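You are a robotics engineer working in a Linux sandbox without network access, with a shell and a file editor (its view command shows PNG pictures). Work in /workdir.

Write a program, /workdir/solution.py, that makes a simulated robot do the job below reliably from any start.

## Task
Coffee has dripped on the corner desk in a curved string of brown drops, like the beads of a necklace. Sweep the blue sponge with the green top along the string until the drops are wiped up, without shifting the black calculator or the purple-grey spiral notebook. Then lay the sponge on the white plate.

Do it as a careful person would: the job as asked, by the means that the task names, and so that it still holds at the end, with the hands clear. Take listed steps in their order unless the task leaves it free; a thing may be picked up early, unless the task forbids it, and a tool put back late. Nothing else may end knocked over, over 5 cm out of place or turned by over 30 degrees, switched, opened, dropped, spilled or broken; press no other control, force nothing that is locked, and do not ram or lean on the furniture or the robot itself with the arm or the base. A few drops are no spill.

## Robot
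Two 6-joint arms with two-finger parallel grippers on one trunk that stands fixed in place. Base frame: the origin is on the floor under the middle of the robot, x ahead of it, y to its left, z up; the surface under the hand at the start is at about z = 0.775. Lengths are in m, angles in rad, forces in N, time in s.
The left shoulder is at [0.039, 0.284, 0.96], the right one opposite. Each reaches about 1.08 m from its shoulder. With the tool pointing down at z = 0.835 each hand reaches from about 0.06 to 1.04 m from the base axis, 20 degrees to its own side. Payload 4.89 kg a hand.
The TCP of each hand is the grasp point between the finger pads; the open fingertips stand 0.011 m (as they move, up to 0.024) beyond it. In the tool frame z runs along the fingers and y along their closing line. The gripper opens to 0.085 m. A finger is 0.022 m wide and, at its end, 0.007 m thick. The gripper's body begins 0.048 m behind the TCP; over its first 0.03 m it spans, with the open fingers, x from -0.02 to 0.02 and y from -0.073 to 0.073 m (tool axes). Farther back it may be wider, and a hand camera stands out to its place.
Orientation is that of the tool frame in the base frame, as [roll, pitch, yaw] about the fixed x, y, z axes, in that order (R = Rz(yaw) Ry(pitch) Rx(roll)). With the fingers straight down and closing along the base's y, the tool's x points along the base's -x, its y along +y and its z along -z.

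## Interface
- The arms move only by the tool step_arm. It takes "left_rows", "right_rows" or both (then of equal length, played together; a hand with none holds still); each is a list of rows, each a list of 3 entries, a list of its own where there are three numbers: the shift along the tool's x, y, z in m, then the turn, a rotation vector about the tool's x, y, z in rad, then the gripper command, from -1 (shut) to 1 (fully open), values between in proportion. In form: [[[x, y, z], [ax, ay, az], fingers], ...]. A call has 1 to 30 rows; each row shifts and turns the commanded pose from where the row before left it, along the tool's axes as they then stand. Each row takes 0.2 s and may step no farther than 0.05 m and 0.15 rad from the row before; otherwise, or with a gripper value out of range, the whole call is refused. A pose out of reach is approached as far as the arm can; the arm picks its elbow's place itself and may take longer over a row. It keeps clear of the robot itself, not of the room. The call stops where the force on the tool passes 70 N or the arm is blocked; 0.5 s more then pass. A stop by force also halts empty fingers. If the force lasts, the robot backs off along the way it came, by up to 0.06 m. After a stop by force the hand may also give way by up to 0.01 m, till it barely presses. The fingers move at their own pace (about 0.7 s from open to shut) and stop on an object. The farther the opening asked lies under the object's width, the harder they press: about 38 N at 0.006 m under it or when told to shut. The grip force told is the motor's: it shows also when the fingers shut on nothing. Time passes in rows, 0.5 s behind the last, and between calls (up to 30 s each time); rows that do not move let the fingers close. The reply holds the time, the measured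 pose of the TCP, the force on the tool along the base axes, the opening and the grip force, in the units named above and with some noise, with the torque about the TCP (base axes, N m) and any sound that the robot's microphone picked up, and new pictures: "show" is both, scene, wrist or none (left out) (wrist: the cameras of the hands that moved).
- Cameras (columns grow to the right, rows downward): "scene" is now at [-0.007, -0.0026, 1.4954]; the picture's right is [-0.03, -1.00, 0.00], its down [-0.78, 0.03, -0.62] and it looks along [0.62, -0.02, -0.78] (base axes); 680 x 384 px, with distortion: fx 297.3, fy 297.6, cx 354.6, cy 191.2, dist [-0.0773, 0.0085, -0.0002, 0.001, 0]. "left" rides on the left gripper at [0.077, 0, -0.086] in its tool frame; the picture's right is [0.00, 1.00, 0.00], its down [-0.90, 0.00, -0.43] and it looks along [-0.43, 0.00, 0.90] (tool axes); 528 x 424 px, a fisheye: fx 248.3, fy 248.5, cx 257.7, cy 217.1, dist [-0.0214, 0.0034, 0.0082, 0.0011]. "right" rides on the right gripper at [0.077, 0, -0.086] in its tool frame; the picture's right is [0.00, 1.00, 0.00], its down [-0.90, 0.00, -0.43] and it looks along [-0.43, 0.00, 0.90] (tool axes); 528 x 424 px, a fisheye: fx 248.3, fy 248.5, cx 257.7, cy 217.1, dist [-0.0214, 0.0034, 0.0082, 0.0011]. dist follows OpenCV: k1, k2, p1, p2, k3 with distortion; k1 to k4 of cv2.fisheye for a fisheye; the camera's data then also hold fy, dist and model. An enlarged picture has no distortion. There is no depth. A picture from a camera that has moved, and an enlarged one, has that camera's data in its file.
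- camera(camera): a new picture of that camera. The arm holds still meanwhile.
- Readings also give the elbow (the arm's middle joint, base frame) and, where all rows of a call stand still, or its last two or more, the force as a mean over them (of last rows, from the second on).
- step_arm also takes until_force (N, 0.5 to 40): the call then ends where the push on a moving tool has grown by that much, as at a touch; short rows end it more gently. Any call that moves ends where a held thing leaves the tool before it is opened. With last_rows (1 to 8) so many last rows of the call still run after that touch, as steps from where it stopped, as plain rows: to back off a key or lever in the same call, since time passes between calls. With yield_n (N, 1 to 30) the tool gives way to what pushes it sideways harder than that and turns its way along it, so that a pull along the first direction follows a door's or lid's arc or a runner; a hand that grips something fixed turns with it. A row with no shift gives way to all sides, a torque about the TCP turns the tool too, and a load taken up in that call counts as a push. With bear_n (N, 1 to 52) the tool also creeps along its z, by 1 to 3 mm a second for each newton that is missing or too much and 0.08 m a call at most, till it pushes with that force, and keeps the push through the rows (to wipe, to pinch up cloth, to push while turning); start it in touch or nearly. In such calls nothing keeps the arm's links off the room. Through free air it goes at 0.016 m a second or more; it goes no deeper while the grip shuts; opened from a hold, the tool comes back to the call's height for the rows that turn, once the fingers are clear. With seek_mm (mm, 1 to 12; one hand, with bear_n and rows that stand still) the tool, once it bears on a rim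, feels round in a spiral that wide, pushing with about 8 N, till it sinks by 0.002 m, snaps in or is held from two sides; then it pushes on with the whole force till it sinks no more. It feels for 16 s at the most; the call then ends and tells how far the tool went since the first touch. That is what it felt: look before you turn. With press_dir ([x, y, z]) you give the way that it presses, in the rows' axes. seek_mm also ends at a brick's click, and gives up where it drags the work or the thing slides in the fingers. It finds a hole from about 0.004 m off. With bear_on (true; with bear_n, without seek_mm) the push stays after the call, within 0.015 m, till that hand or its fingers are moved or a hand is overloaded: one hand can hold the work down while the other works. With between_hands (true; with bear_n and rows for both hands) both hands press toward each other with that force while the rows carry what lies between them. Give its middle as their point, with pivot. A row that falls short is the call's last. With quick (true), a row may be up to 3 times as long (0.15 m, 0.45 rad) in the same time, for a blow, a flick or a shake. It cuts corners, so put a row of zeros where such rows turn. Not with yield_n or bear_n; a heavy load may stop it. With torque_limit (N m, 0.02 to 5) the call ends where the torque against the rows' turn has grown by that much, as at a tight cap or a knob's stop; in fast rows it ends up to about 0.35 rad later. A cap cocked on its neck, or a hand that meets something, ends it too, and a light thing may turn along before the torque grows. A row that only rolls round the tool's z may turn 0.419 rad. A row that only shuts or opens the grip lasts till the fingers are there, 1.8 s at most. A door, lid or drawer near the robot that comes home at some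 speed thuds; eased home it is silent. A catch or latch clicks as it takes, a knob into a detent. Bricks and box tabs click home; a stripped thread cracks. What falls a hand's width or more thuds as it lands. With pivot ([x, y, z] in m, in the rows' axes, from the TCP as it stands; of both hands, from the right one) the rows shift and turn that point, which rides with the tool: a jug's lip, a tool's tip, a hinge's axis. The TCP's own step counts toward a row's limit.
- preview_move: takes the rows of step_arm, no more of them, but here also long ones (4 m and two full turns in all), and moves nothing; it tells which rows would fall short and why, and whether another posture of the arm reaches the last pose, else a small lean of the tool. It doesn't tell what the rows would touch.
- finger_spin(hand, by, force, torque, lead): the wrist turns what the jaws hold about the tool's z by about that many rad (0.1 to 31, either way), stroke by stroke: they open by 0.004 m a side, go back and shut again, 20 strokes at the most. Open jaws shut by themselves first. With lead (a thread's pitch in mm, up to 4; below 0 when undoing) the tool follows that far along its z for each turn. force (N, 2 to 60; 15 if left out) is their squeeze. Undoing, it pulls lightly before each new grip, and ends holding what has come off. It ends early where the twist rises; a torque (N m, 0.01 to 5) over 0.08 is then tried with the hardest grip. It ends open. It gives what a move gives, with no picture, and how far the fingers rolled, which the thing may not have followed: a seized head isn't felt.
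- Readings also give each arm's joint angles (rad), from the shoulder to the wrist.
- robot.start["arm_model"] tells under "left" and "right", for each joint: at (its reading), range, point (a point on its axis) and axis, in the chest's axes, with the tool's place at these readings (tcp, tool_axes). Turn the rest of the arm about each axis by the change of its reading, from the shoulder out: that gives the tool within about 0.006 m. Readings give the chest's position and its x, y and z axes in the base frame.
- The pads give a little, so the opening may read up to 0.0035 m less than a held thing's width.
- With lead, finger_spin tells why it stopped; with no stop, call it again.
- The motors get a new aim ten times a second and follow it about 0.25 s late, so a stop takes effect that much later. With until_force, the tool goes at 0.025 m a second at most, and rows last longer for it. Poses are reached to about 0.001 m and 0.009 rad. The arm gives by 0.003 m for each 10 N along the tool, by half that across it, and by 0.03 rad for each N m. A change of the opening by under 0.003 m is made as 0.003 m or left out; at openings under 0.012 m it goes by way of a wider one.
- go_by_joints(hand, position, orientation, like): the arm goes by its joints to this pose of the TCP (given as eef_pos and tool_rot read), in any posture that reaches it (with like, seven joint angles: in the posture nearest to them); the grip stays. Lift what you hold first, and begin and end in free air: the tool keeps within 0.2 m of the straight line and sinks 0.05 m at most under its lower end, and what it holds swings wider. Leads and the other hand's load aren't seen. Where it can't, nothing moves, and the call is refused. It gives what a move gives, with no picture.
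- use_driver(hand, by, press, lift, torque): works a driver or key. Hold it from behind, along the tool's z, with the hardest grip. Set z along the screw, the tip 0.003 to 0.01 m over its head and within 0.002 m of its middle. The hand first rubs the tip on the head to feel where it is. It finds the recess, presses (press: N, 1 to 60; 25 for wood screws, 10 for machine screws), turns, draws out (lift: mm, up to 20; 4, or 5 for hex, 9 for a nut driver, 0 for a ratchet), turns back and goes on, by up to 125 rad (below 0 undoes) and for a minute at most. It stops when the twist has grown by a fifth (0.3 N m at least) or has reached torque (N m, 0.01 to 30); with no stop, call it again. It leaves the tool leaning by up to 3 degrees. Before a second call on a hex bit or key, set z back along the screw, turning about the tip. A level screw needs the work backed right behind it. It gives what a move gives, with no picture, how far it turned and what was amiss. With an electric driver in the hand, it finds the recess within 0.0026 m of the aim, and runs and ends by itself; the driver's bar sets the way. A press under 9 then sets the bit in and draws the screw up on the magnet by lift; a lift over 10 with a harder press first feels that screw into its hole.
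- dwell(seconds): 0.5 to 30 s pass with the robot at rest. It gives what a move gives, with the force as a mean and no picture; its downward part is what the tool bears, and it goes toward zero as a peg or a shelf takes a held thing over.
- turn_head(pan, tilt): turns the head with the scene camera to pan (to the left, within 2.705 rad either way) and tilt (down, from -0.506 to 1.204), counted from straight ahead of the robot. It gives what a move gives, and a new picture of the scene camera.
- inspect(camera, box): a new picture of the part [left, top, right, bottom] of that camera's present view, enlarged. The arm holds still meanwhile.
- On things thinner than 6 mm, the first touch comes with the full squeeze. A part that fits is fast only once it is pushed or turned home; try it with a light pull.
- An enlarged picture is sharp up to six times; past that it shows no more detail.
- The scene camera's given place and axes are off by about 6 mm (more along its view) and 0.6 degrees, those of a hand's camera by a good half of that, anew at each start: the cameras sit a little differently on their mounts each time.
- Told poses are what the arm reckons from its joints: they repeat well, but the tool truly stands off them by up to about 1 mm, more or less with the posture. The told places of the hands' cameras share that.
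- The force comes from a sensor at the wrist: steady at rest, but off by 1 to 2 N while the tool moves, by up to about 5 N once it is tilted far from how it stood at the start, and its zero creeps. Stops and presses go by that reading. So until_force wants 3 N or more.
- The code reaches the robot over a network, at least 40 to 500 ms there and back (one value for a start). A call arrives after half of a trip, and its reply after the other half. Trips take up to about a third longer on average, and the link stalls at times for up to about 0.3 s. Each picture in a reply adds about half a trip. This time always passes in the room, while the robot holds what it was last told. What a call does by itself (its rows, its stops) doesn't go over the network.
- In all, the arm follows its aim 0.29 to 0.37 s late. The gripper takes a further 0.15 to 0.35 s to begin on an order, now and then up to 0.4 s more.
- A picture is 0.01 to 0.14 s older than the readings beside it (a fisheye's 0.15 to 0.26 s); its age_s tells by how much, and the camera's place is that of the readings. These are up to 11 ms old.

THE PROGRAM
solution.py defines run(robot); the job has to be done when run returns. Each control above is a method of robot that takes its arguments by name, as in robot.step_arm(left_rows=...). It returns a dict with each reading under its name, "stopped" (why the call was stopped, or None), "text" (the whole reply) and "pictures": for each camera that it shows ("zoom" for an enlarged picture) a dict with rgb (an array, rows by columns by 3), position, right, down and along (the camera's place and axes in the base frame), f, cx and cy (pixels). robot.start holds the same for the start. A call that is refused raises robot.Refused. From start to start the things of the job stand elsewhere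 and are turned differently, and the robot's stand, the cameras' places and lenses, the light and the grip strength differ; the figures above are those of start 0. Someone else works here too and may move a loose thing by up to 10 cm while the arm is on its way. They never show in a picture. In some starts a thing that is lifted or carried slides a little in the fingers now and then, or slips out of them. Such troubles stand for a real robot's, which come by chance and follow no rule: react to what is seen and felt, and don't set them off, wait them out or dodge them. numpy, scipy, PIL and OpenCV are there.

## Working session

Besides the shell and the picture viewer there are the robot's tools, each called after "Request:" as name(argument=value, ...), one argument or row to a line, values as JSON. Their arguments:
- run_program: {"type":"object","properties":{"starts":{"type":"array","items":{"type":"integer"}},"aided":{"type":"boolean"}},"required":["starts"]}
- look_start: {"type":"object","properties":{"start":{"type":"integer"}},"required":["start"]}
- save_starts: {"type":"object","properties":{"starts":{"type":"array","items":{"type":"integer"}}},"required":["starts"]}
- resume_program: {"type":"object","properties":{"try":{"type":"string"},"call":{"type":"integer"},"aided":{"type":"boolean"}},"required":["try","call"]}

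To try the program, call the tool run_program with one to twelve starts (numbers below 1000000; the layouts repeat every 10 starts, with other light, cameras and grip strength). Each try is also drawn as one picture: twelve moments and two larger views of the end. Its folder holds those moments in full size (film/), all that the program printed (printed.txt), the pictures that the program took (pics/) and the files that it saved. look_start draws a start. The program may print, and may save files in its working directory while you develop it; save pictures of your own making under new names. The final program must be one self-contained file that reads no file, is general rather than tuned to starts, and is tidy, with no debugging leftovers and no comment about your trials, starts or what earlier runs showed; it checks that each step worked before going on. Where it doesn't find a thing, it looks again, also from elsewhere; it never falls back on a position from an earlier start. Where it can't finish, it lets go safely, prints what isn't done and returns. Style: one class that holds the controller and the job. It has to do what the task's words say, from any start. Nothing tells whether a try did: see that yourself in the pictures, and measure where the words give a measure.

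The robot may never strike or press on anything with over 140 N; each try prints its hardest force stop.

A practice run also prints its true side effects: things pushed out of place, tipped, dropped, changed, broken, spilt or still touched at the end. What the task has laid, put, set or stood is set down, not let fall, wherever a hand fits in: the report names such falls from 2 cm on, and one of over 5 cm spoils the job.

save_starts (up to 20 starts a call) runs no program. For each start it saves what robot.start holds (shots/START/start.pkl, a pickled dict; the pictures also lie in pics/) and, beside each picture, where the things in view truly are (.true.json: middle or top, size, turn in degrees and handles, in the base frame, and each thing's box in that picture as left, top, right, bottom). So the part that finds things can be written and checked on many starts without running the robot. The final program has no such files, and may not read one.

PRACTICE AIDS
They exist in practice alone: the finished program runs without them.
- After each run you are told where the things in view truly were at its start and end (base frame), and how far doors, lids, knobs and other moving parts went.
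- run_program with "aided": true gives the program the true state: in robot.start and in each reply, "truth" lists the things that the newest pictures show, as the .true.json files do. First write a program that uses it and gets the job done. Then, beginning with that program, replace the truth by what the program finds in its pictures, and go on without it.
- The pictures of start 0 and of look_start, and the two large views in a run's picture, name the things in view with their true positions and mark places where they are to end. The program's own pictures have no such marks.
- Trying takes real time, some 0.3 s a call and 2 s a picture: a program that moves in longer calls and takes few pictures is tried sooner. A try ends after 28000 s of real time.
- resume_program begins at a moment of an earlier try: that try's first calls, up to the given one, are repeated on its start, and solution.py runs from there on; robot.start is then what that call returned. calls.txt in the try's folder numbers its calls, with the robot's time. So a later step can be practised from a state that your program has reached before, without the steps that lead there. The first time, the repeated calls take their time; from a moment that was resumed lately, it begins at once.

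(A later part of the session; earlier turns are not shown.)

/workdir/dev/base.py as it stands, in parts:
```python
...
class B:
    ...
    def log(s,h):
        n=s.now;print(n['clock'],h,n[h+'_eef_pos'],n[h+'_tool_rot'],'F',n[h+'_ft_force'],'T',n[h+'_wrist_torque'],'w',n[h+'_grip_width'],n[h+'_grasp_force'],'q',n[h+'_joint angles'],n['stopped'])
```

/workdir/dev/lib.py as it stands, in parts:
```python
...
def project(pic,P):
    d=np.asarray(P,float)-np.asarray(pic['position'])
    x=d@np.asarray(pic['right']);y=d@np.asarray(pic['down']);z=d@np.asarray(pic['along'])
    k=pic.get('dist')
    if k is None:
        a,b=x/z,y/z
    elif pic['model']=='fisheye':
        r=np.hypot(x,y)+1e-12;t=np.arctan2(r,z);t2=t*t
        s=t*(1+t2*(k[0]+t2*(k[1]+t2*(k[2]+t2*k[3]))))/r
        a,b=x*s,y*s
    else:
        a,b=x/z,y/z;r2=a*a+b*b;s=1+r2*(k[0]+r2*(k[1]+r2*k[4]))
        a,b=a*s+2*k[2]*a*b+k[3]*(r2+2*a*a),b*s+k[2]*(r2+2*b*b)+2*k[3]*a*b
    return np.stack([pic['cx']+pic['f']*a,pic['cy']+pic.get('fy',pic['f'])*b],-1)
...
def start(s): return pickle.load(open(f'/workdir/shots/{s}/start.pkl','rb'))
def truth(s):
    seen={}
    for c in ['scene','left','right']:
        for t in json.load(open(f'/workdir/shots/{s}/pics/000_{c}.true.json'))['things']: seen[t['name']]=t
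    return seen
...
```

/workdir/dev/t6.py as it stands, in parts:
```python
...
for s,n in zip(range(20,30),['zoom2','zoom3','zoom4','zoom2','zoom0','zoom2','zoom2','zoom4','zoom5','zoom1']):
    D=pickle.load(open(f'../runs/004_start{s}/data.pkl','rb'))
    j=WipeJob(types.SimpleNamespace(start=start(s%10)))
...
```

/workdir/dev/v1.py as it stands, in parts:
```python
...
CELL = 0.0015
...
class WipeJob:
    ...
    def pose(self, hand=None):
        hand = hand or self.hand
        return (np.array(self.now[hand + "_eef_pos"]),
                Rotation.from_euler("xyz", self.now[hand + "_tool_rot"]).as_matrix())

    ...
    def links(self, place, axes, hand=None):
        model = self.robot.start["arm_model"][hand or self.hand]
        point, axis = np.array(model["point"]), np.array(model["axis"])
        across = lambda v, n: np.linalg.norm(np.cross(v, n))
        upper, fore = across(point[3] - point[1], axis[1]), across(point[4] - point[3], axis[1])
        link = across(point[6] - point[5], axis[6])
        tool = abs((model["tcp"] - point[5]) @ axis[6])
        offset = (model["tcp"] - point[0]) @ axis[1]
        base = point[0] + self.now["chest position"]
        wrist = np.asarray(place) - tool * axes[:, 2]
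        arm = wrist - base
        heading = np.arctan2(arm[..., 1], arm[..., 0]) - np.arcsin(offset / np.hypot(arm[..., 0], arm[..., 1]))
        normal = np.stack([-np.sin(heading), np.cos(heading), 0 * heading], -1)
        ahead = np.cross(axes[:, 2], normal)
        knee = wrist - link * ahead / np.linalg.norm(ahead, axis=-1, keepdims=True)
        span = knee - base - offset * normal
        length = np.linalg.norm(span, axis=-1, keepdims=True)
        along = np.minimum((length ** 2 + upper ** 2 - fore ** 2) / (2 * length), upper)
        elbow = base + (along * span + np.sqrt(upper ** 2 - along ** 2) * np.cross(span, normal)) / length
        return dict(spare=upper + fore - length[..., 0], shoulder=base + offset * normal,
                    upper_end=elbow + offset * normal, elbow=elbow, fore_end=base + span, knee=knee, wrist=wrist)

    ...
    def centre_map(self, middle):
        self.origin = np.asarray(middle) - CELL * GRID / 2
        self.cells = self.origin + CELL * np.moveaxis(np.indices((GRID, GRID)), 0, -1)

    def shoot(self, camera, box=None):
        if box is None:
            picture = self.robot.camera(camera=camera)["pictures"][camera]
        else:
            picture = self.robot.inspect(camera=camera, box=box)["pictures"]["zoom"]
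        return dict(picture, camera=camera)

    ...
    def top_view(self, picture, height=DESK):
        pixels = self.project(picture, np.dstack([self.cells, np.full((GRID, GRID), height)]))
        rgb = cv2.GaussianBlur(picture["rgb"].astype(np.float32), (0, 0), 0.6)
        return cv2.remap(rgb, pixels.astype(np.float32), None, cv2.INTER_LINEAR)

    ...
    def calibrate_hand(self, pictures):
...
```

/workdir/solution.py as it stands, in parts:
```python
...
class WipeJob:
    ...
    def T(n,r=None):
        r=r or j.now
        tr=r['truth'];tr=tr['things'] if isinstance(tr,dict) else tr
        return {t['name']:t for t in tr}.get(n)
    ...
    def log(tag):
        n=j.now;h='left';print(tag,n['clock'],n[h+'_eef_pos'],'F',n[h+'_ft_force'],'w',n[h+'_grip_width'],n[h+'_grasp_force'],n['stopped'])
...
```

View /tmp/a.png

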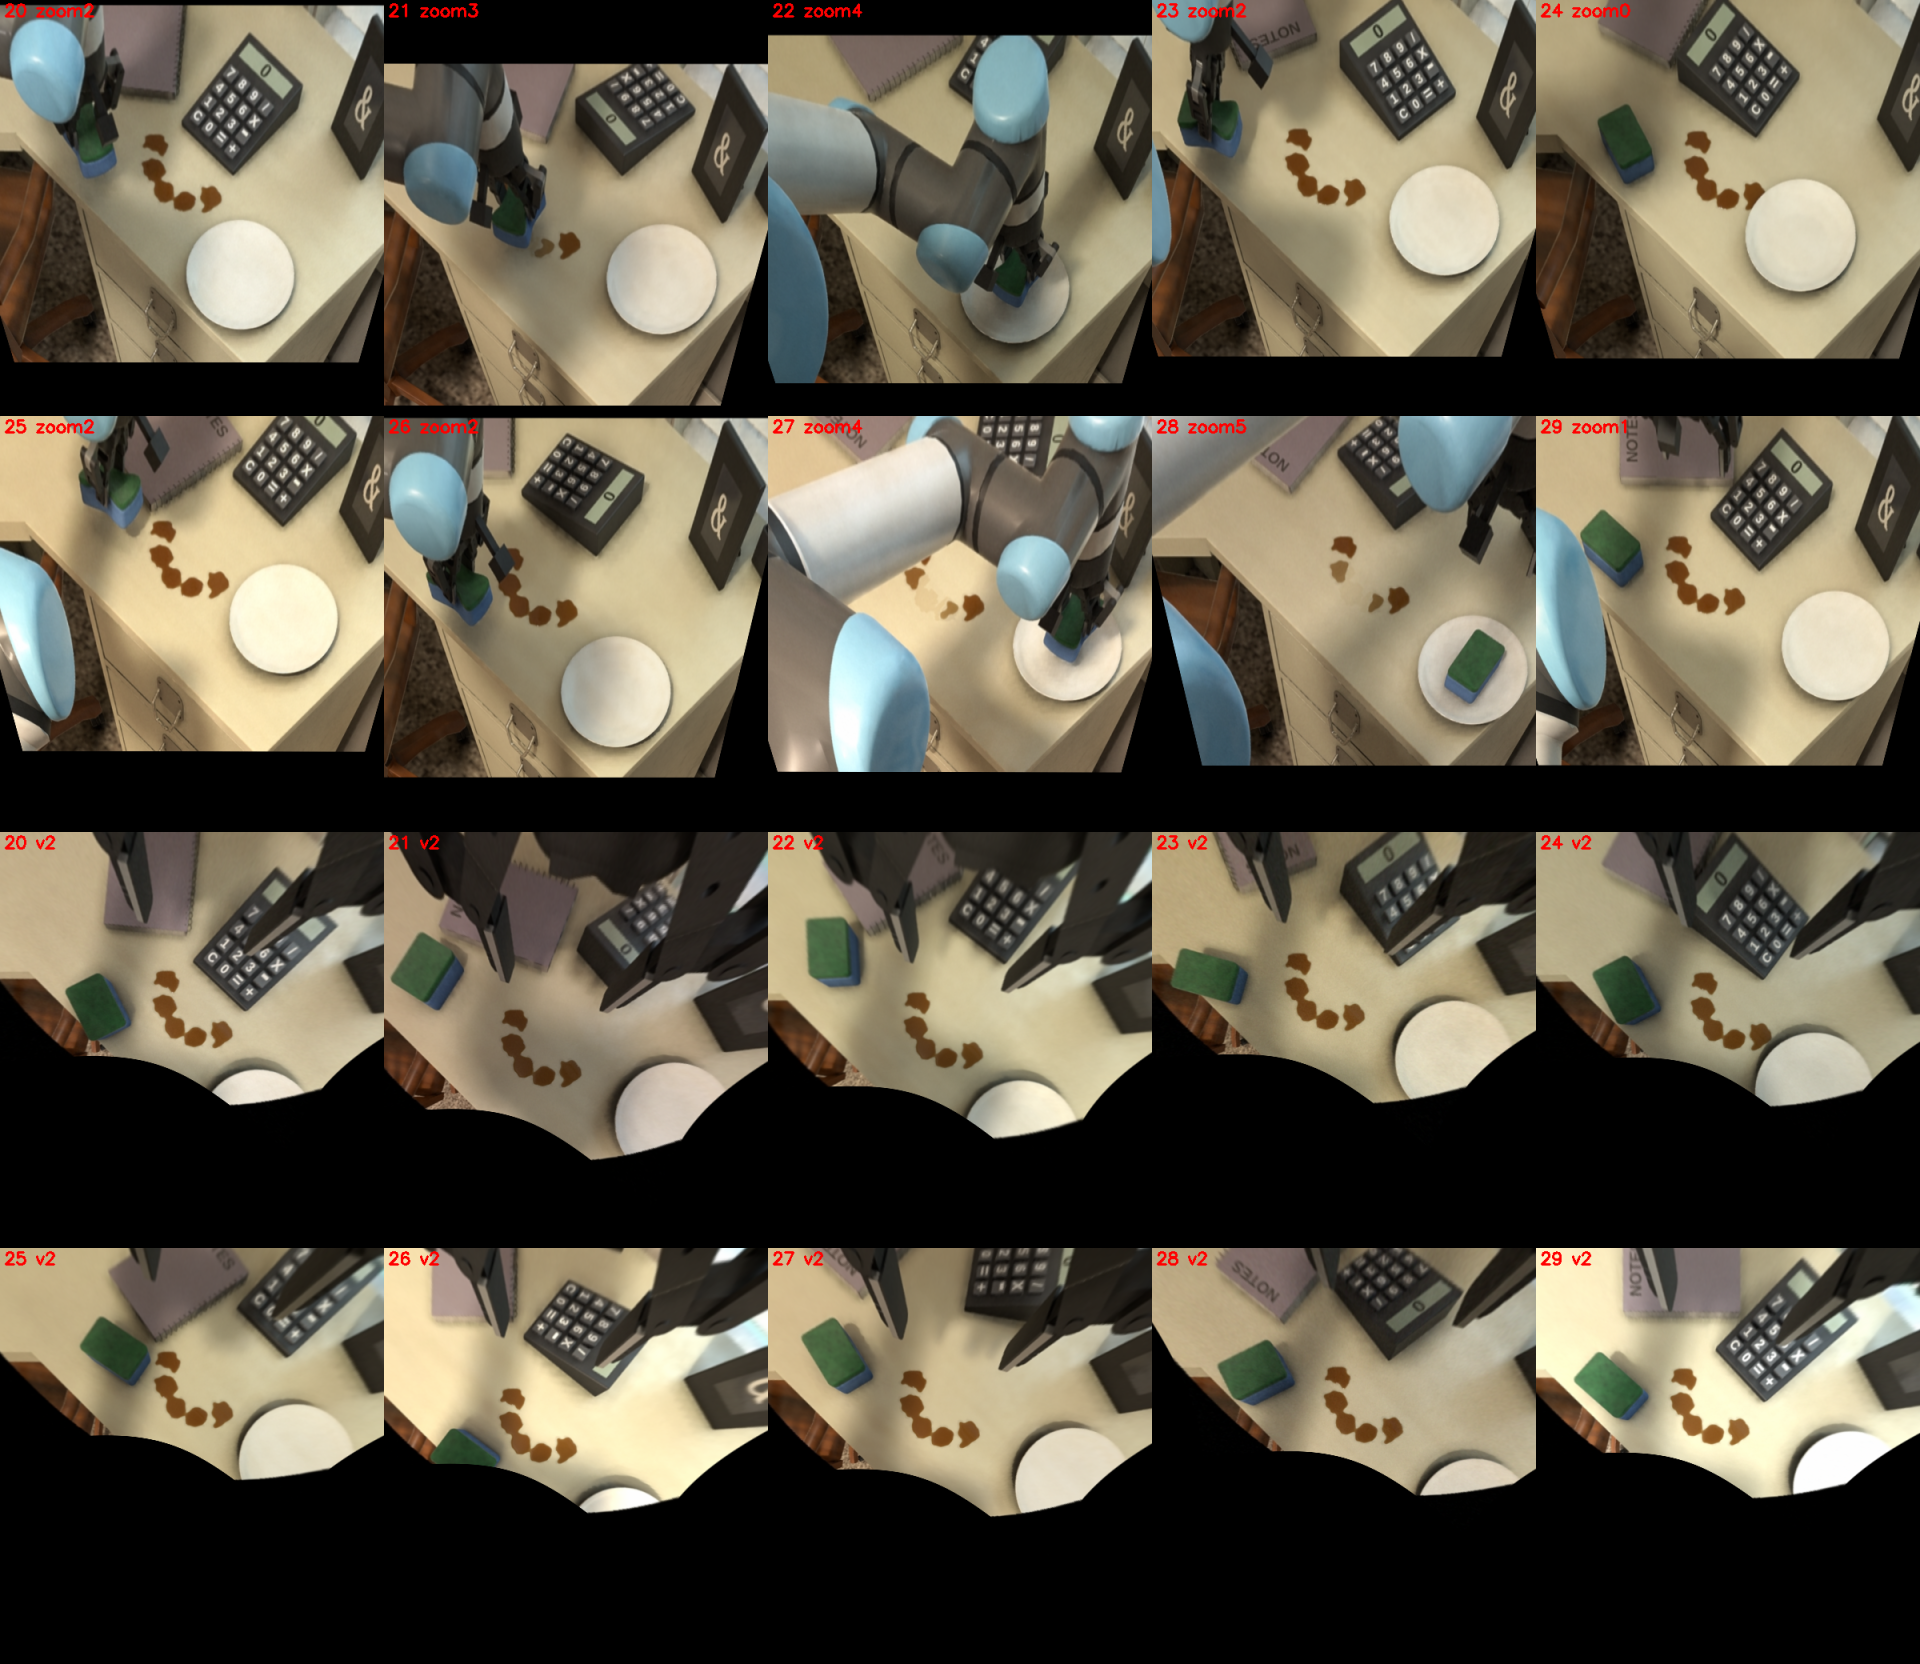

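```bash
cd /workdir/dev; cat > t7.py <<'E'
from lib import *
from v1 import *
import types,time
ims=[]
for s in (21,25,26,28):
    D=pickle.load(open(f'../runs/004_start{s}/data.pkl','rb'))
    j=WipeJob(types.SimpleNamespace(start=start(s%10)))
    j.calibrate_hand([D[f'v{i}'] for i in range(3)])
    for k in ('hover0','down','shut','lift','press'):
        p=D[k];c=np.array(p['now']['left_eef_pos'])
        tr=p['truth'];tr=tr['things'] if isinstance(tr,dict) else tr
        sp=[t for t in tr if t['name']=='sponge'][0]
        j.centre_map(sp['centre'][:2])
        z=sp['centre'][2]-0.016
        v=j.top_view(p,z)[300:420,300:420,::-1].astype(np.uint8);v=cv2.resize(v,None,fx=3,fy=3,interpolation=cv2.INTER_CUBIC)
        K=(((np.array(sp['corners'])[:,:2]-j.origin)/CELL-300+0.5)*3-0.5)[:,::-1]
        cv2.polylines(v,[np.round(K).astype(np.int32)],True,(0,255,255),1)
        v=v[::-1,::-1].copy();cv2.putText(v,f'{s} {k}',(5,20),0,0.7,(0,0,255),2);ims.append(v)
cv2.imwrite('/tmp/a.png',np.vstack([np.hstack(ims[i:i+5]) for i in range(0,20,5)]))
E
python3 t7.py
```

```text
(no output)
```

View /tmp/a.png

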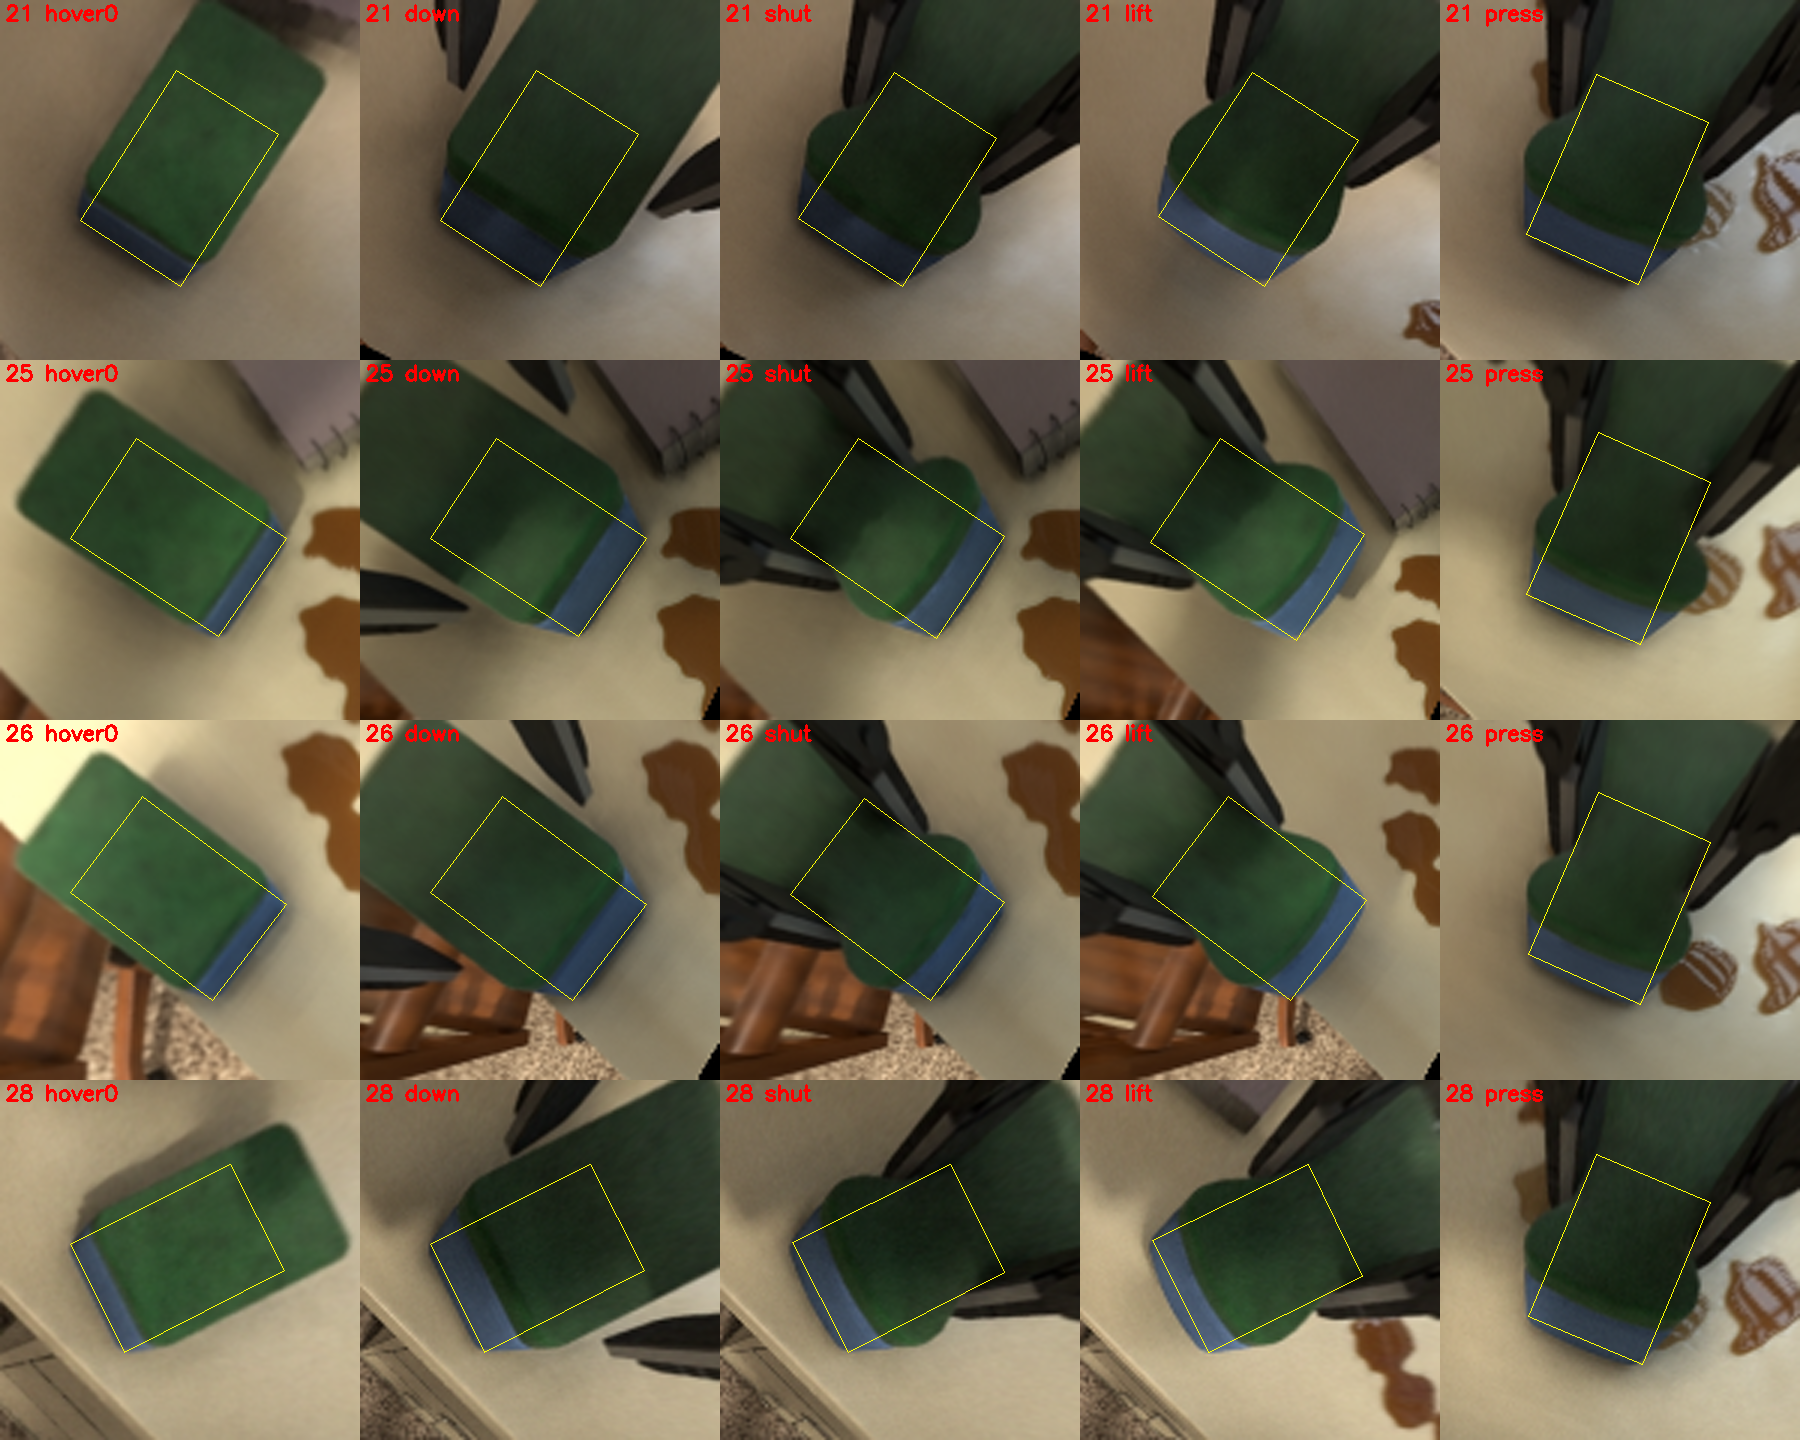

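```bash
cd /workdir; cat > dev/job.py <<'E'
"""Wipe a string of coffee drops off the desk with the sponge, then lay the sponge on the plate.

Pictures are read as top views on a grid that lies on the desk. The drops, flat and fixed, are the
marks by which the hand camera and the scene camera are calibrated. The desk is far away, so the
hand works leaning outward about its closing line, which keeps the sponge level between the fingers.
"""
import itertools

import cv2
import numpy as np
from scipy import ndimage, optimize
from scipy.cluster.vq import kmeans2
from scipy.spatial.distance import cdist
from scipy.spatial.transform import Rotation

DESK = 0.775                                # height of the desk top
SPONGE_LENGTH, SPONGE_WIDTH, SPONGE_HEIGHT = 0.09, 0.06, 0.032
PLATE_FLOOR, PLATE_RIM = 0.006, 0.019       # above the desk
NOTEBOOK_HEIGHT = 0.012
HAND_CAMERA = np.array([0.077, 0.0, -0.086])
FULL_OPENING, OPEN, SQUEEZED = 0.085, 0.08, 0.042
GRIP_HEIGHT = 0.031                         # TCP above the sponge's underside as the fingers shut
SAG = 0.006                                 # how much lower the shut fingers carry the sponge
CARRY_HEIGHT, CLEARING_HEIGHT = 0.036, 0.07
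FOREARM_HEIGHT = 1.02                       # keeps the forearm above the back of the chair
WIPE_FORCE, SET_FORCE = 6.0, 3.0
SAFE_GAP = 0.007                            # the sponge and fingers never come closer to a thing
CELL, GRID = 0.0015, 720                    # the top views: cell size and cells a side
UP = np.array([0.0, 0.0, 1.0])


class Retry(Exception):
    """The sponge has to be let go and picked up afresh."""


class Unfinished(Exception):
    """The job cannot be finished."""


class WipeJob:
    """The controller, the perception and the steps of the job."""

    def __init__(self, robot):
        self.robot = robot
        self.now = robot.start
        self.hand = "left"
        self.opening = {"left": FULL_OPENING, "right": FULL_OPENING}
        self.mount = {camera: np.zeros(6) for camera in ("scene", "left", "right")}
        self.centre_grid((0.8, 0.0))
        self.stain = np.zeros((GRID, GRID), bool)       # where coffee has been seen
        self.dirt = self.stain                          # where it still is
        self.blocked = np.zeros((GRID, GRID), bool)     # things that must not be touched
        self.room = self.distance(self.blocked)
        self.plate = None                               # middle and radius
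        self.home = None                                # where the sponge was first picked up
        self.yaw, self.tilt = 0.0, (0.0, 0.0)           # the hand's heading; its lean and cant
        self.hang = 0.0                                 # TCP above the held sponge's underside
        self.held = None                                # the held sponge: ahead, left, twist
        self.rounds = 0

    # ---------------------------------------------------------------- the job

    def run(self):
        try:
            self.survey()
            for _ in range(8):
                try:
                    self.pick_up()
                    self.wipe()
                    self.lay_on_plate()
                    if self.confirm():
                        break
                except Retry as trouble:
                    print(f"Taking the sponge afresh: {trouble}.")
                    self.let_go()
            else:
                raise Unfinished("the sponge was not brought to rest on the plate")
            self.park(self.hand)
        except (Unfinished, self.robot.Refused) as trouble:
            print(f"Not done: {trouble}." + (" Coffee is left on the desk." if self.dirt.any() else ""))
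            self.let_go()
            return
        print("Not done: some coffee could not be wiped up; the sponge is on the plate." if self.dirt.any()
              else "Done: the drops are wiped up and the sponge lies on the plate.")

    def survey(self):
        """Find the drops, choose the hand, calibrate the cameras and map the desk."""
        for hand in ("right", "left"):
            self.park(hand)
        for pan, tilt in ((0.0, 0.7), (0.0, 0.9), (0.5, 0.7), (-0.5, 0.7)):
            self.now = self.robot.turn_head(pan=pan, tilt=tilt)
            self.overview = self.shoot("scene")
            drops = self.find_drops(self.top_view(self.overview))
            if drops.any():
                break
        else:
            raise Unfinished("no coffee drops were found")
        self.middle = self.cells[drops].mean(0)
        self.centre_grid(self.middle)
        wide, close = self.zoom(self.middle, 0.42), self.zoom(self.middle, 0.24)
        sponge = self.find_sponge(wide)
        self.hand = "left" if sponge is None or sponge[0][1] + self.middle[1] > -0.1 else "right"

        heading = self.heading(self.middle)
        self.lookout = self.view_pose(self.middle, heading, 0.28)
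        self.fly(self.lookout)
        views = []
        for turn, height in ((0.75, 0.28), (-0.6, 0.28), (0.1, 0.2)):
            self.fly(self.view_pose(self.middle, heading + turn, height))
            views.append(self.shoot(self.hand))
        self.calibrate_hand(views)
        self.stain = sum(self.find_drops(self.top_view(view)).astype(int) for view in views) >= 2
        if not self.stain.any():
            raise Unfinished("the hand camera did not see the drops")
        self.calibrate_scene(close)
        self.stain |= self.find_drops(self.top_view(close))
        self.dirt = self.stain.copy()
        self.plate = self.find_plate(wide)
        self.map_things(wide)
        self.map_things(close)

    def pick_up(self):
        """Take the sponge across its width, looking again before each move towards it."""
        sponge = self.search_sponge()
        for _ in range(6):
            base = self.support(sponge[0])
            place, axes = self.plan_grasp(*sponge, base)
            self.fly((place - 0.1 * axes[:, 2], axes))
            seen = self.find_sponge(self.shoot(self.hand), base)
            settled = seen is not None and self.same_pose(seen, sponge, 0.008, 0.15)
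            sponge = seen or self.search_sponge()
            if settled:
                break
        else:
            raise Retry("the sponge does not stay in one place")
        place, axes = self.plan_grasp(*sponge, base)
        self.home = sponge[0] if self.home is None else self.home
        self.opening[self.hand] = OPEN
        self.move((place - 0.06 * axes[:, 2], axes))
        if not self.move((place, axes), step=0.006, until_force=6):
            raise Retry("the fingers met something on the way down")
        self.hang = self.pose()[0][2] - base
        lying = self.gauge(base)
        if lying is None or abs(lying[0]) > 0.025 or abs(lying[1]) > 0.012:
            raise Retry("the sponge is not between the fingers")
        self.set_fingers(SQUEEZED)
        self.hang += SAG
        self.held = lying
        self.check_grip(base)

    def wipe(self):
        """Sweep along the string, look at the desk, and sweep again while coffee is left."""
        while self.dirt.any():
            self.inspect_desk()
            if not self.dirt.any() or self.rounds >= 4:
                return
            self.sweep()
            self.rounds += 1

    def sweep(self):
        """Press the sponge on the desk and run it along the whole string, there and back twice."""
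        path = self.plan_sweep()
        room = np.array([min(self.gaps(step[:2], step[2])) for step in path])
        entry = int(np.argmax(room >= min(0.02, room.max())))
        self.carry(path[entry, :2], path[entry, 2])
        force = self.touch_down(DESK, WIPE_FORCE)
        planned_for = self.held
        for backward in (True, False, True, False, True):
            self.check_grip(DESK)
            if np.any(np.abs(self.held - planned_for) > (0.004, 0.004, 0.1)):
                path, planned_for = self.plan_sweep(), self.held
            place, axes = self.pose()
            here = np.argmin(np.linalg.norm(path[:, :2] - place[:2], axis=1))
            leg = path[here::-1] if backward else path[here:]
            poses = [self.hand_pose(step[:2], place[2], step[2]) for step in leg]
            arrived = self.move(*poses, step=0.012, bear_n=force, press_dir=(-axes[2]).tolist())
            self.yaw = leg[-1, 2]
            if not arrived:
                raise Retry("the sweep was stopped")

    def inspect_desk(self):
        """Hold the sponge out of the scene camera's way and see what is on the desk now."""
        yaw = self.heading(self.home) - 0.3 * self.side()
        marks = np.column_stack([self.outline(self.grow(self.stain, 0.01)), ])
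        pixels = self.project(self.overview, np.insert(marks, 2, DESK, axis=1))
        options = []
        for height, ahead in itertools.product((CARRY_HEIGHT, CLEARING_HEIGHT, 0.12), (0, -0.02, 0.03, -0.05, 0.06)):
            spot = self.home + (ahead, 0.0)
            pose = self.hand_pose(spot, DESK + self.hang + height, yaw)
            if self.reach(*pose) > 0:
                hidden = ndimage.map_coordinates(self.arm_mask(self.overview, *pose), pixels.T[::-1], order=0)
                options.append((round(hidden.mean(), 1), len(options), spot, height))
        _, _, spot, height = min(options, default=(0, 0, self.middle, 0.12))
        self.carry(spot, yaw, height)
        picture = self.zoom(self.middle, 0.24)
        self.locate_plate()
        self.map_things(picture)
        self.update_dirt(picture, 0.05)

    def lay_on_plate(self):
        """Set the sponge down in the middle of the plate, following the plate if it is moved."""
        self.locate_plate()
        for _ in range(4):
            middle = self.plate[0]
            yaw = self.heading(middle)
            self.carry(middle - self.turned(self.held[:2], yaw), yaw)
            self.locate_plate()
            if np.linalg.norm(self.plate[0] - middle) < 0.012:
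                break
        self.touch_down(DESK + PLATE_FLOOR, SET_FORCE)
        self.release()

    def confirm(self):
        """Look from above: the sponge must lie well inside the plate and the desk must be clean."""
        self.fly(self.lookout)
        self.update_dirt(self.shoot(self.hand), 0.25)
        self.locate_plate()
        sponge = self.search_sponge()
        on_plate = np.linalg.norm(sponge[0] - self.plate[0]) < 0.4 * self.plate[1]
        return on_plate and (not self.dirt.any() or self.rounds >= 4)

    # ---------------------------------------------------------------- handling the sponge

    def carry(self, spot, yaw, height=CARRY_HEIGHT):
        """Bring the sponge over a spot, no higher than the things on the way need."""
        place = self.pose()[0]
        shares = np.linspace(0, 1, 20)
        way = [(place[:2] + s * (spot - place[:2]), self.yaw + s * (yaw - self.yaw)) for s in shares]
        if min(self.gaps(*step)[0] for step in way[2:]) < 0:
            height = max(height, CLEARING_HEIGHT)
        z = DESK + self.hang + height
        arrived = self.move(self.hand_pose(place[:2], max(z, place[2]), self.yaw), self.hand_pose(spot, z, yaw),
                            step=0.025)
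        if not arrived:
            raise Retry("the carry was stopped")
        self.yaw = yaw
        self.check_grip(self.pose()[0][2] - self.hang)

    def touch_down(self, surface, force):
        """Lower the sponge until it bears on the surface; return the sensor reading for that force."""
        place, axes = self.pose()
        unloaded = self.now[self.hand + "_ft_force"][2]
        self.move((np.append(place[:2], surface + self.hang), axes), step=0.005, until_force=4)
        reading = float(np.clip(force + unloaded, 1.5, 12.0))
        for _ in range(3):
            self.rest(6, bear_n=reading, press_dir=(-axes[2]).tolist())
            if self.now[self.hand + "_ft_force"][2] - unloaded > 0.4 * force:
                return reading
        raise Retry("the sponge found nothing to rest on")

    def check_grip(self, underside):
        """Measure where the sponge sits in the fingers, and insist on a sound hold."""
        held = self.gauge(underside)
        if held is None or self.now[self.hand + "_grasp_force"] < 1.5:
            raise Retry("the sponge is out of the fingers")
        self.held = held
        if np.any(np.abs(held) > (0.025, 0.012, 0.45)):
            raise Retry("the sponge has slid in the fingers")
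        if underside == DESK and not -0.016 < self.pose()[0][2] - DESK - self.hang < 0.005:
            raise Retry("the sponge sits too high or too low in the fingers")

    def release(self):
        """Open the fingers and draw them straight back."""
        self.set_fingers(OPEN)
        self.held = None
        place, axes = self.pose()
        if place[2] < DESK + 0.12:
            self.move((place - 0.1 * axes[:, 2], axes), step=0.02)

    def let_go(self):
        """Set the sponge down if it is still held, on the plate's floor or clear of all things."""
        if self.held is not None and self.now[self.hand + "_grasp_force"] >= 1.5:
            place, axes = self.pose()
            if place[2] - self.hang > DESK + 0.015:
                spots = [place[:2], self.home, *self.stations()]
                free = [spot for spot in spots if min(self.gaps(spot, self.yaw)) > 0.02]
                if self.plate and np.linalg.norm(place[:2] - self.plate[0]) < 0.03:
                    free = spots
                self.move((np.append((free or spots)[0], place[2]), axes), step=0.025)
            place = self.pose()[0]
            self.move((np.append(place[:2], min(place[2], DESK + GRIP_HEIGHT)), axes), step=0.005, until_force=4)
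        self.release()

    def support(self, spot):
        """Height of what a sponge at this spot lies on."""
        on_plate = self.plate and np.linalg.norm(spot - self.plate[0]) < self.plate[1]
        return DESK + (PLATE_FLOOR if on_plate else 0.0)

    # ---------------------------------------------------------------- planning

    def plan_grasp(self, middle, direction, base):
        """Choose the plainest grasp that is within reach and has room for the fingers."""
        heading = self.heading(middle)
        along = heading + (direction - heading + np.pi / 2) % np.pi - np.pi / 2
        pads = np.array(list(itertools.product((-0.02, 0.0, 0.012), (-0.052, -0.04, 0.04, 0.052))))
        options = []
        for lean, cant, twist, shift in itertools.product((0.3, 0.4, 0.5), (0, -0.08, 0.08, -0.15, 0.15, -0.22, 0.22),
                                                          (0, -0.15, 0.15, -0.27, 0.27), (0, -0.012, 0.012)):
            yaw = along + twist
            axes = self.frame(yaw, lean, cant)
            spot = middle + self.turned((shift, 0.0), along) - 0.012 * axes[:2, 2]
            place = np.append(spot, base + GRIP_HEIGHT + 0.02 * abs(cant))
            if min(self.reach(p, axes) for p in (place, place - 0.1 * axes[:, 2], place + 0.04 * UP)) > 0:
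                crowding = max(0.0, 0.006 - self.sample(self.room, spot + self.turned(pads, yaw)).min())
                cost = 5 * lean + 10 * abs(cant) + 9 * abs(twist) + 60 * abs(shift) + 150 * min(crowding, 0.012)
                options.append((cost, len(options), yaw, (lean, cant), place, axes))
        if not options:
            raise Unfinished("the sponge is out of reach")
        _, _, self.yaw, self.tilt, place, axes = min(options)
        return place, axes

    def stations(self):
        """Evenly spaced points along the string, starting at the end away from the plate."""
        points = self.cells[self.stain]
        count = max(2, round(len(points) * CELL ** 2 / 0.0012))
        beads = [points[np.linalg.norm(points - points.mean(0), axis=1).argmax()]]
        while len(beads) < count:
            beads.append(points[cdist(points, beads).min(1).argmax()])
        beads = kmeans2(points, np.array(beads), minit="matrix")[0]
        apart = cdist(beads, beads)
        chains = [[first] for first in range(count)]
        for chain in chains:
            while len(chain) < count:
                chain.append(min(set(range(count)) - set(chain), key=apart[chain[-1]].__getitem__))
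        line = beads[min(chains, key=lambda chain: apart[chain[:-1], chain[1:]].sum())]
        if self.plate and np.diff(np.linalg.norm(line[[0, -1]] - self.plate[0], axis=1))[0] > 0:
            line = line[::-1]
        for end, inner in ((0, 1), (-1, -2)):
            line[end] += 0.01 * (line[end] - line[inner]) / np.linalg.norm(line[end] - line[inner])
        run = np.r_[0, np.cumsum(np.linalg.norm(np.diff(line, axis=0), axis=1))]
        even = np.linspace(0, run[-1], int(run[-1] / 0.008) + 2)
        return np.column_stack([np.interp(even, run, line[:, k]) for k in (0, 1)])

    def plan_sweep(self):
        """The smoothest run of (x, y, yaw) that covers the dirt and keeps off the things around it."""
        stations = self.stations()
        dirt = self.outline(self.dirt)
        nearest = cdist(dirt, stations).argmin(1)
        steps = np.arange(-10, 11)
        shifts = 0.004 * np.stack(np.meshgrid(steps, steps, indexing="ij"), -1)
        yaws = self.heading(self.middle) + 0.14 * steps
        jump = 0.5 * (steps[:, None] - steps) ** 2
        totals, best = [], np.zeros((len(steps),) * 3)
        for n, station in enumerate(stations):
            cost = np.array([self.sweep_cost(station + shifts, yaw, dirt[nearest == n]) for yaw in yaws])
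            cost += (shifts ** 2).sum(-1) / 0.02 ** 2 + 0.004 * steps[:, None, None] ** 2
            totals.append(best + cost)
            best = totals[-1]
            for _ in range(3):
                best = np.moveaxis((best[..., None, :] + jump).min(-1), -1, 0)
        path, onward = [], 0.0
        for station, total in zip(stations[::-1], totals[::-1]):
            a, i, j = np.unravel_index(np.argmin(total + onward), total.shape)
            path.append((*(station + shifts[i, j]), yaws[a]))
            onward = jump[a][:, None, None] + jump[i][:, None] + jump[j]
        path = ndimage.convolve1d(np.array(path[::-1]), [0.25, 0.5, 0.25], axis=0, mode="nearest")
        safe = [self.gaps(step[:2], step[2])[0] > SAFE_GAP - 0.002 for step in path]
        runs, count = ndimage.label(safe)
        if count == 0:
            raise Unfinished("there is no room for the sponge on the drops")
        return path[runs == 1 + np.bincount(runs)[1:].argmax()]

    def sweep_cost(self, spots, yaw, dirt):
        """How ill the hand at these spots covers the dirt, spares the things and suits the arm."""
        gap, plate_gap = self.gaps(spots, yaw)
        reach = self.reach(*self.hand_pose(spots, DESK + self.hang, yaw))
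        cost = 1e4 * ((gap < SAFE_GAP) | (plate_gap < -0.012) | (reach < 0))
        cost += (np.maximum(0.02 - gap, 0) / 0.003) ** 2 + (np.maximum(0.008 - plate_gap, 0) / 0.004) ** 2
        cost += (np.maximum(0.015 - reach, 0) / 0.008) ** 2
        if len(dirt):
            local = self.turned(self.turned(dirt - spots[..., None, :], -yaw) - self.held[:2], -self.held[2])
            waist = 0.005 * np.exp(-(local[..., 0] / 0.025) ** 2)
            depth = np.minimum(SPONGE_LENGTH / 2 - np.abs(local[..., 0]), SPONGE_WIDTH / 2 - waist - np.abs(local[..., 1]))
            cost += (np.clip(0.008 + 0.002 * self.rounds - depth.min(-1), 0, 0.04) / 0.002) ** 2
        return cost

    def gaps(self, spots, yaw):
        """Distance of the sponge and fingers, with the hand at these spots, from the things and the plate."""
        corners = np.array([(1, 1), (1, -1), (-1, -1), (-1, 1)]) * (SPONGE_LENGTH / 2 + 0.001, SPONGE_WIDTH / 2)
        rim = np.linspace(corners, np.roll(corners, 1, axis=0), 10, endpoint=False).reshape(-1, 2)
        fingers = list(itertools.product((-0.02, -0.005, 0.01), (-0.036, 0.0, 0.036)))
        shape = np.vstack([self.held[:2] + self.turned(rim, self.held[2]), fingers])
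        points = np.asarray(spots)[..., None, :] + self.turned(shape, yaw)
        gap = self.sample(self.room, points).min(-1)
        if self.plate is None:
            return gap, np.ones_like(gap)
        return gap, np.linalg.norm(points - self.plate[0], axis=-1).min(-1) - self.plate[1]

    def view_pose(self, target, yaw, height):
        """The pose within reach whose camera looks most steeply at the target from that height."""
        for back, lean in itertools.product(np.arange(0.02, 0.4, 0.01), (0.0, 0.1, 0.2, 0.3, 0.5)):
            axes = self.frame(yaw, lean)
            place = np.append(target - self.turned((back, 0.0), yaw), DESK + height) - axes @ HAND_CAMERA
            if abs(np.arctan2(back, height) - lean - 0.15) < 0.2 and self.reach(place, axes) > 0.012:
                return place, axes
        raise Unfinished("the hand cannot get a view of the desk")

    # ---------------------------------------------------------------- finding things

    def search_sponge(self):
        """Middle and direction of the sponge, from whichever view first shows all of its top."""
        def pictures():
            yield self.shoot(self.hand)
            yield self.zoom(self.middle, 0.42)
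            self.fly(self.lookout)
            yield self.shoot(self.hand)
            self.park(self.hand)
            wide = self.zoom(self.middle, 0.5)
            self.fly(self.lookout)
            yield wide

        for picture in pictures():
            sponge = self.find_sponge(picture)
            if sponge:
                return self.find_sponge(picture, self.support(sponge[0])) or sponge
        raise Unfinished("the sponge was not found")

    def find_sponge(self, picture, base=DESK):
        """Middle and direction of a green top of the sponge's size, or None."""
        top, under = (self.green(self.top_view(picture, base + SPONGE_HEIGHT - depth)) for depth in (0.0, 0.006))
        for blob in self.blobs(ndimage.binary_fill_holes(top & under), 0.003):
            middle, (length, width), angle = cv2.minAreaRect(self.cells[blob].astype(np.float32))
            if length < width:
                length, width, angle = width, length, angle + 90
            if (abs(length - SPONGE_LENGTH) < 0.012 and abs(width - SPONGE_WIDTH) < 0.01
                    and blob.sum() * CELL ** 2 > 0.85 * length * width):
                return np.array(middle), np.radians(angle)
        return None

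    def gauge(self, underside):
        """The sponge's middle (ahead of the TCP, to its left) and twist, from its blue end face; or None."""
        view = self.top_view(self.shoot(self.hand), underside)
        local = self.turned(self.cells - self.pose()[0][:2], -self.yaw)
        near = (np.abs(local[..., 0] + 0.035) < 0.06) & (np.abs(local[..., 1]) < 0.07)
        faces = self.blobs(self.blue(view) & near, 3e-4)
        if not faces or not self.green(view)[np.linalg.norm(local, axis=-1) < 0.02].any():
            return None
        face = local[faces[0]]
        across = np.linalg.eigh(np.cov(face.T))[1][:, 1]
        twist = np.arctan(-across[0] / across[1])
        face = self.turned(face, -twist)
        end = np.percentile(face[:, 0], 3)
        left = np.mean(np.percentile(face[face[:, 0] < end + 0.008, 1], (2, 98)))
        return np.append(self.turned((end + SPONGE_LENGTH / 2, left), twist), twist)

    def find_drops(self, view):
        """The largest group of small brown patches that lie amid pale desk."""
        red, green, _ = np.moveaxis(view, -1, 0)
        brown = self.brown(view)
        drops = np.zeros_like(brown)
        for blob in self.blobs(ndimage.binary_fill_holes(brown), 1e-4):
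            ring = self.grow(blob, 0.012) & ~self.grow(blob, 0.006) & ~brown
            pale = (green > 1.6 * np.nanmedian(green[blob])) & (green > 0.8 * red)
            if blob.sum() * CELL ** 2 < 0.02 and ring.any() and pale[ring].mean() > 0.7:
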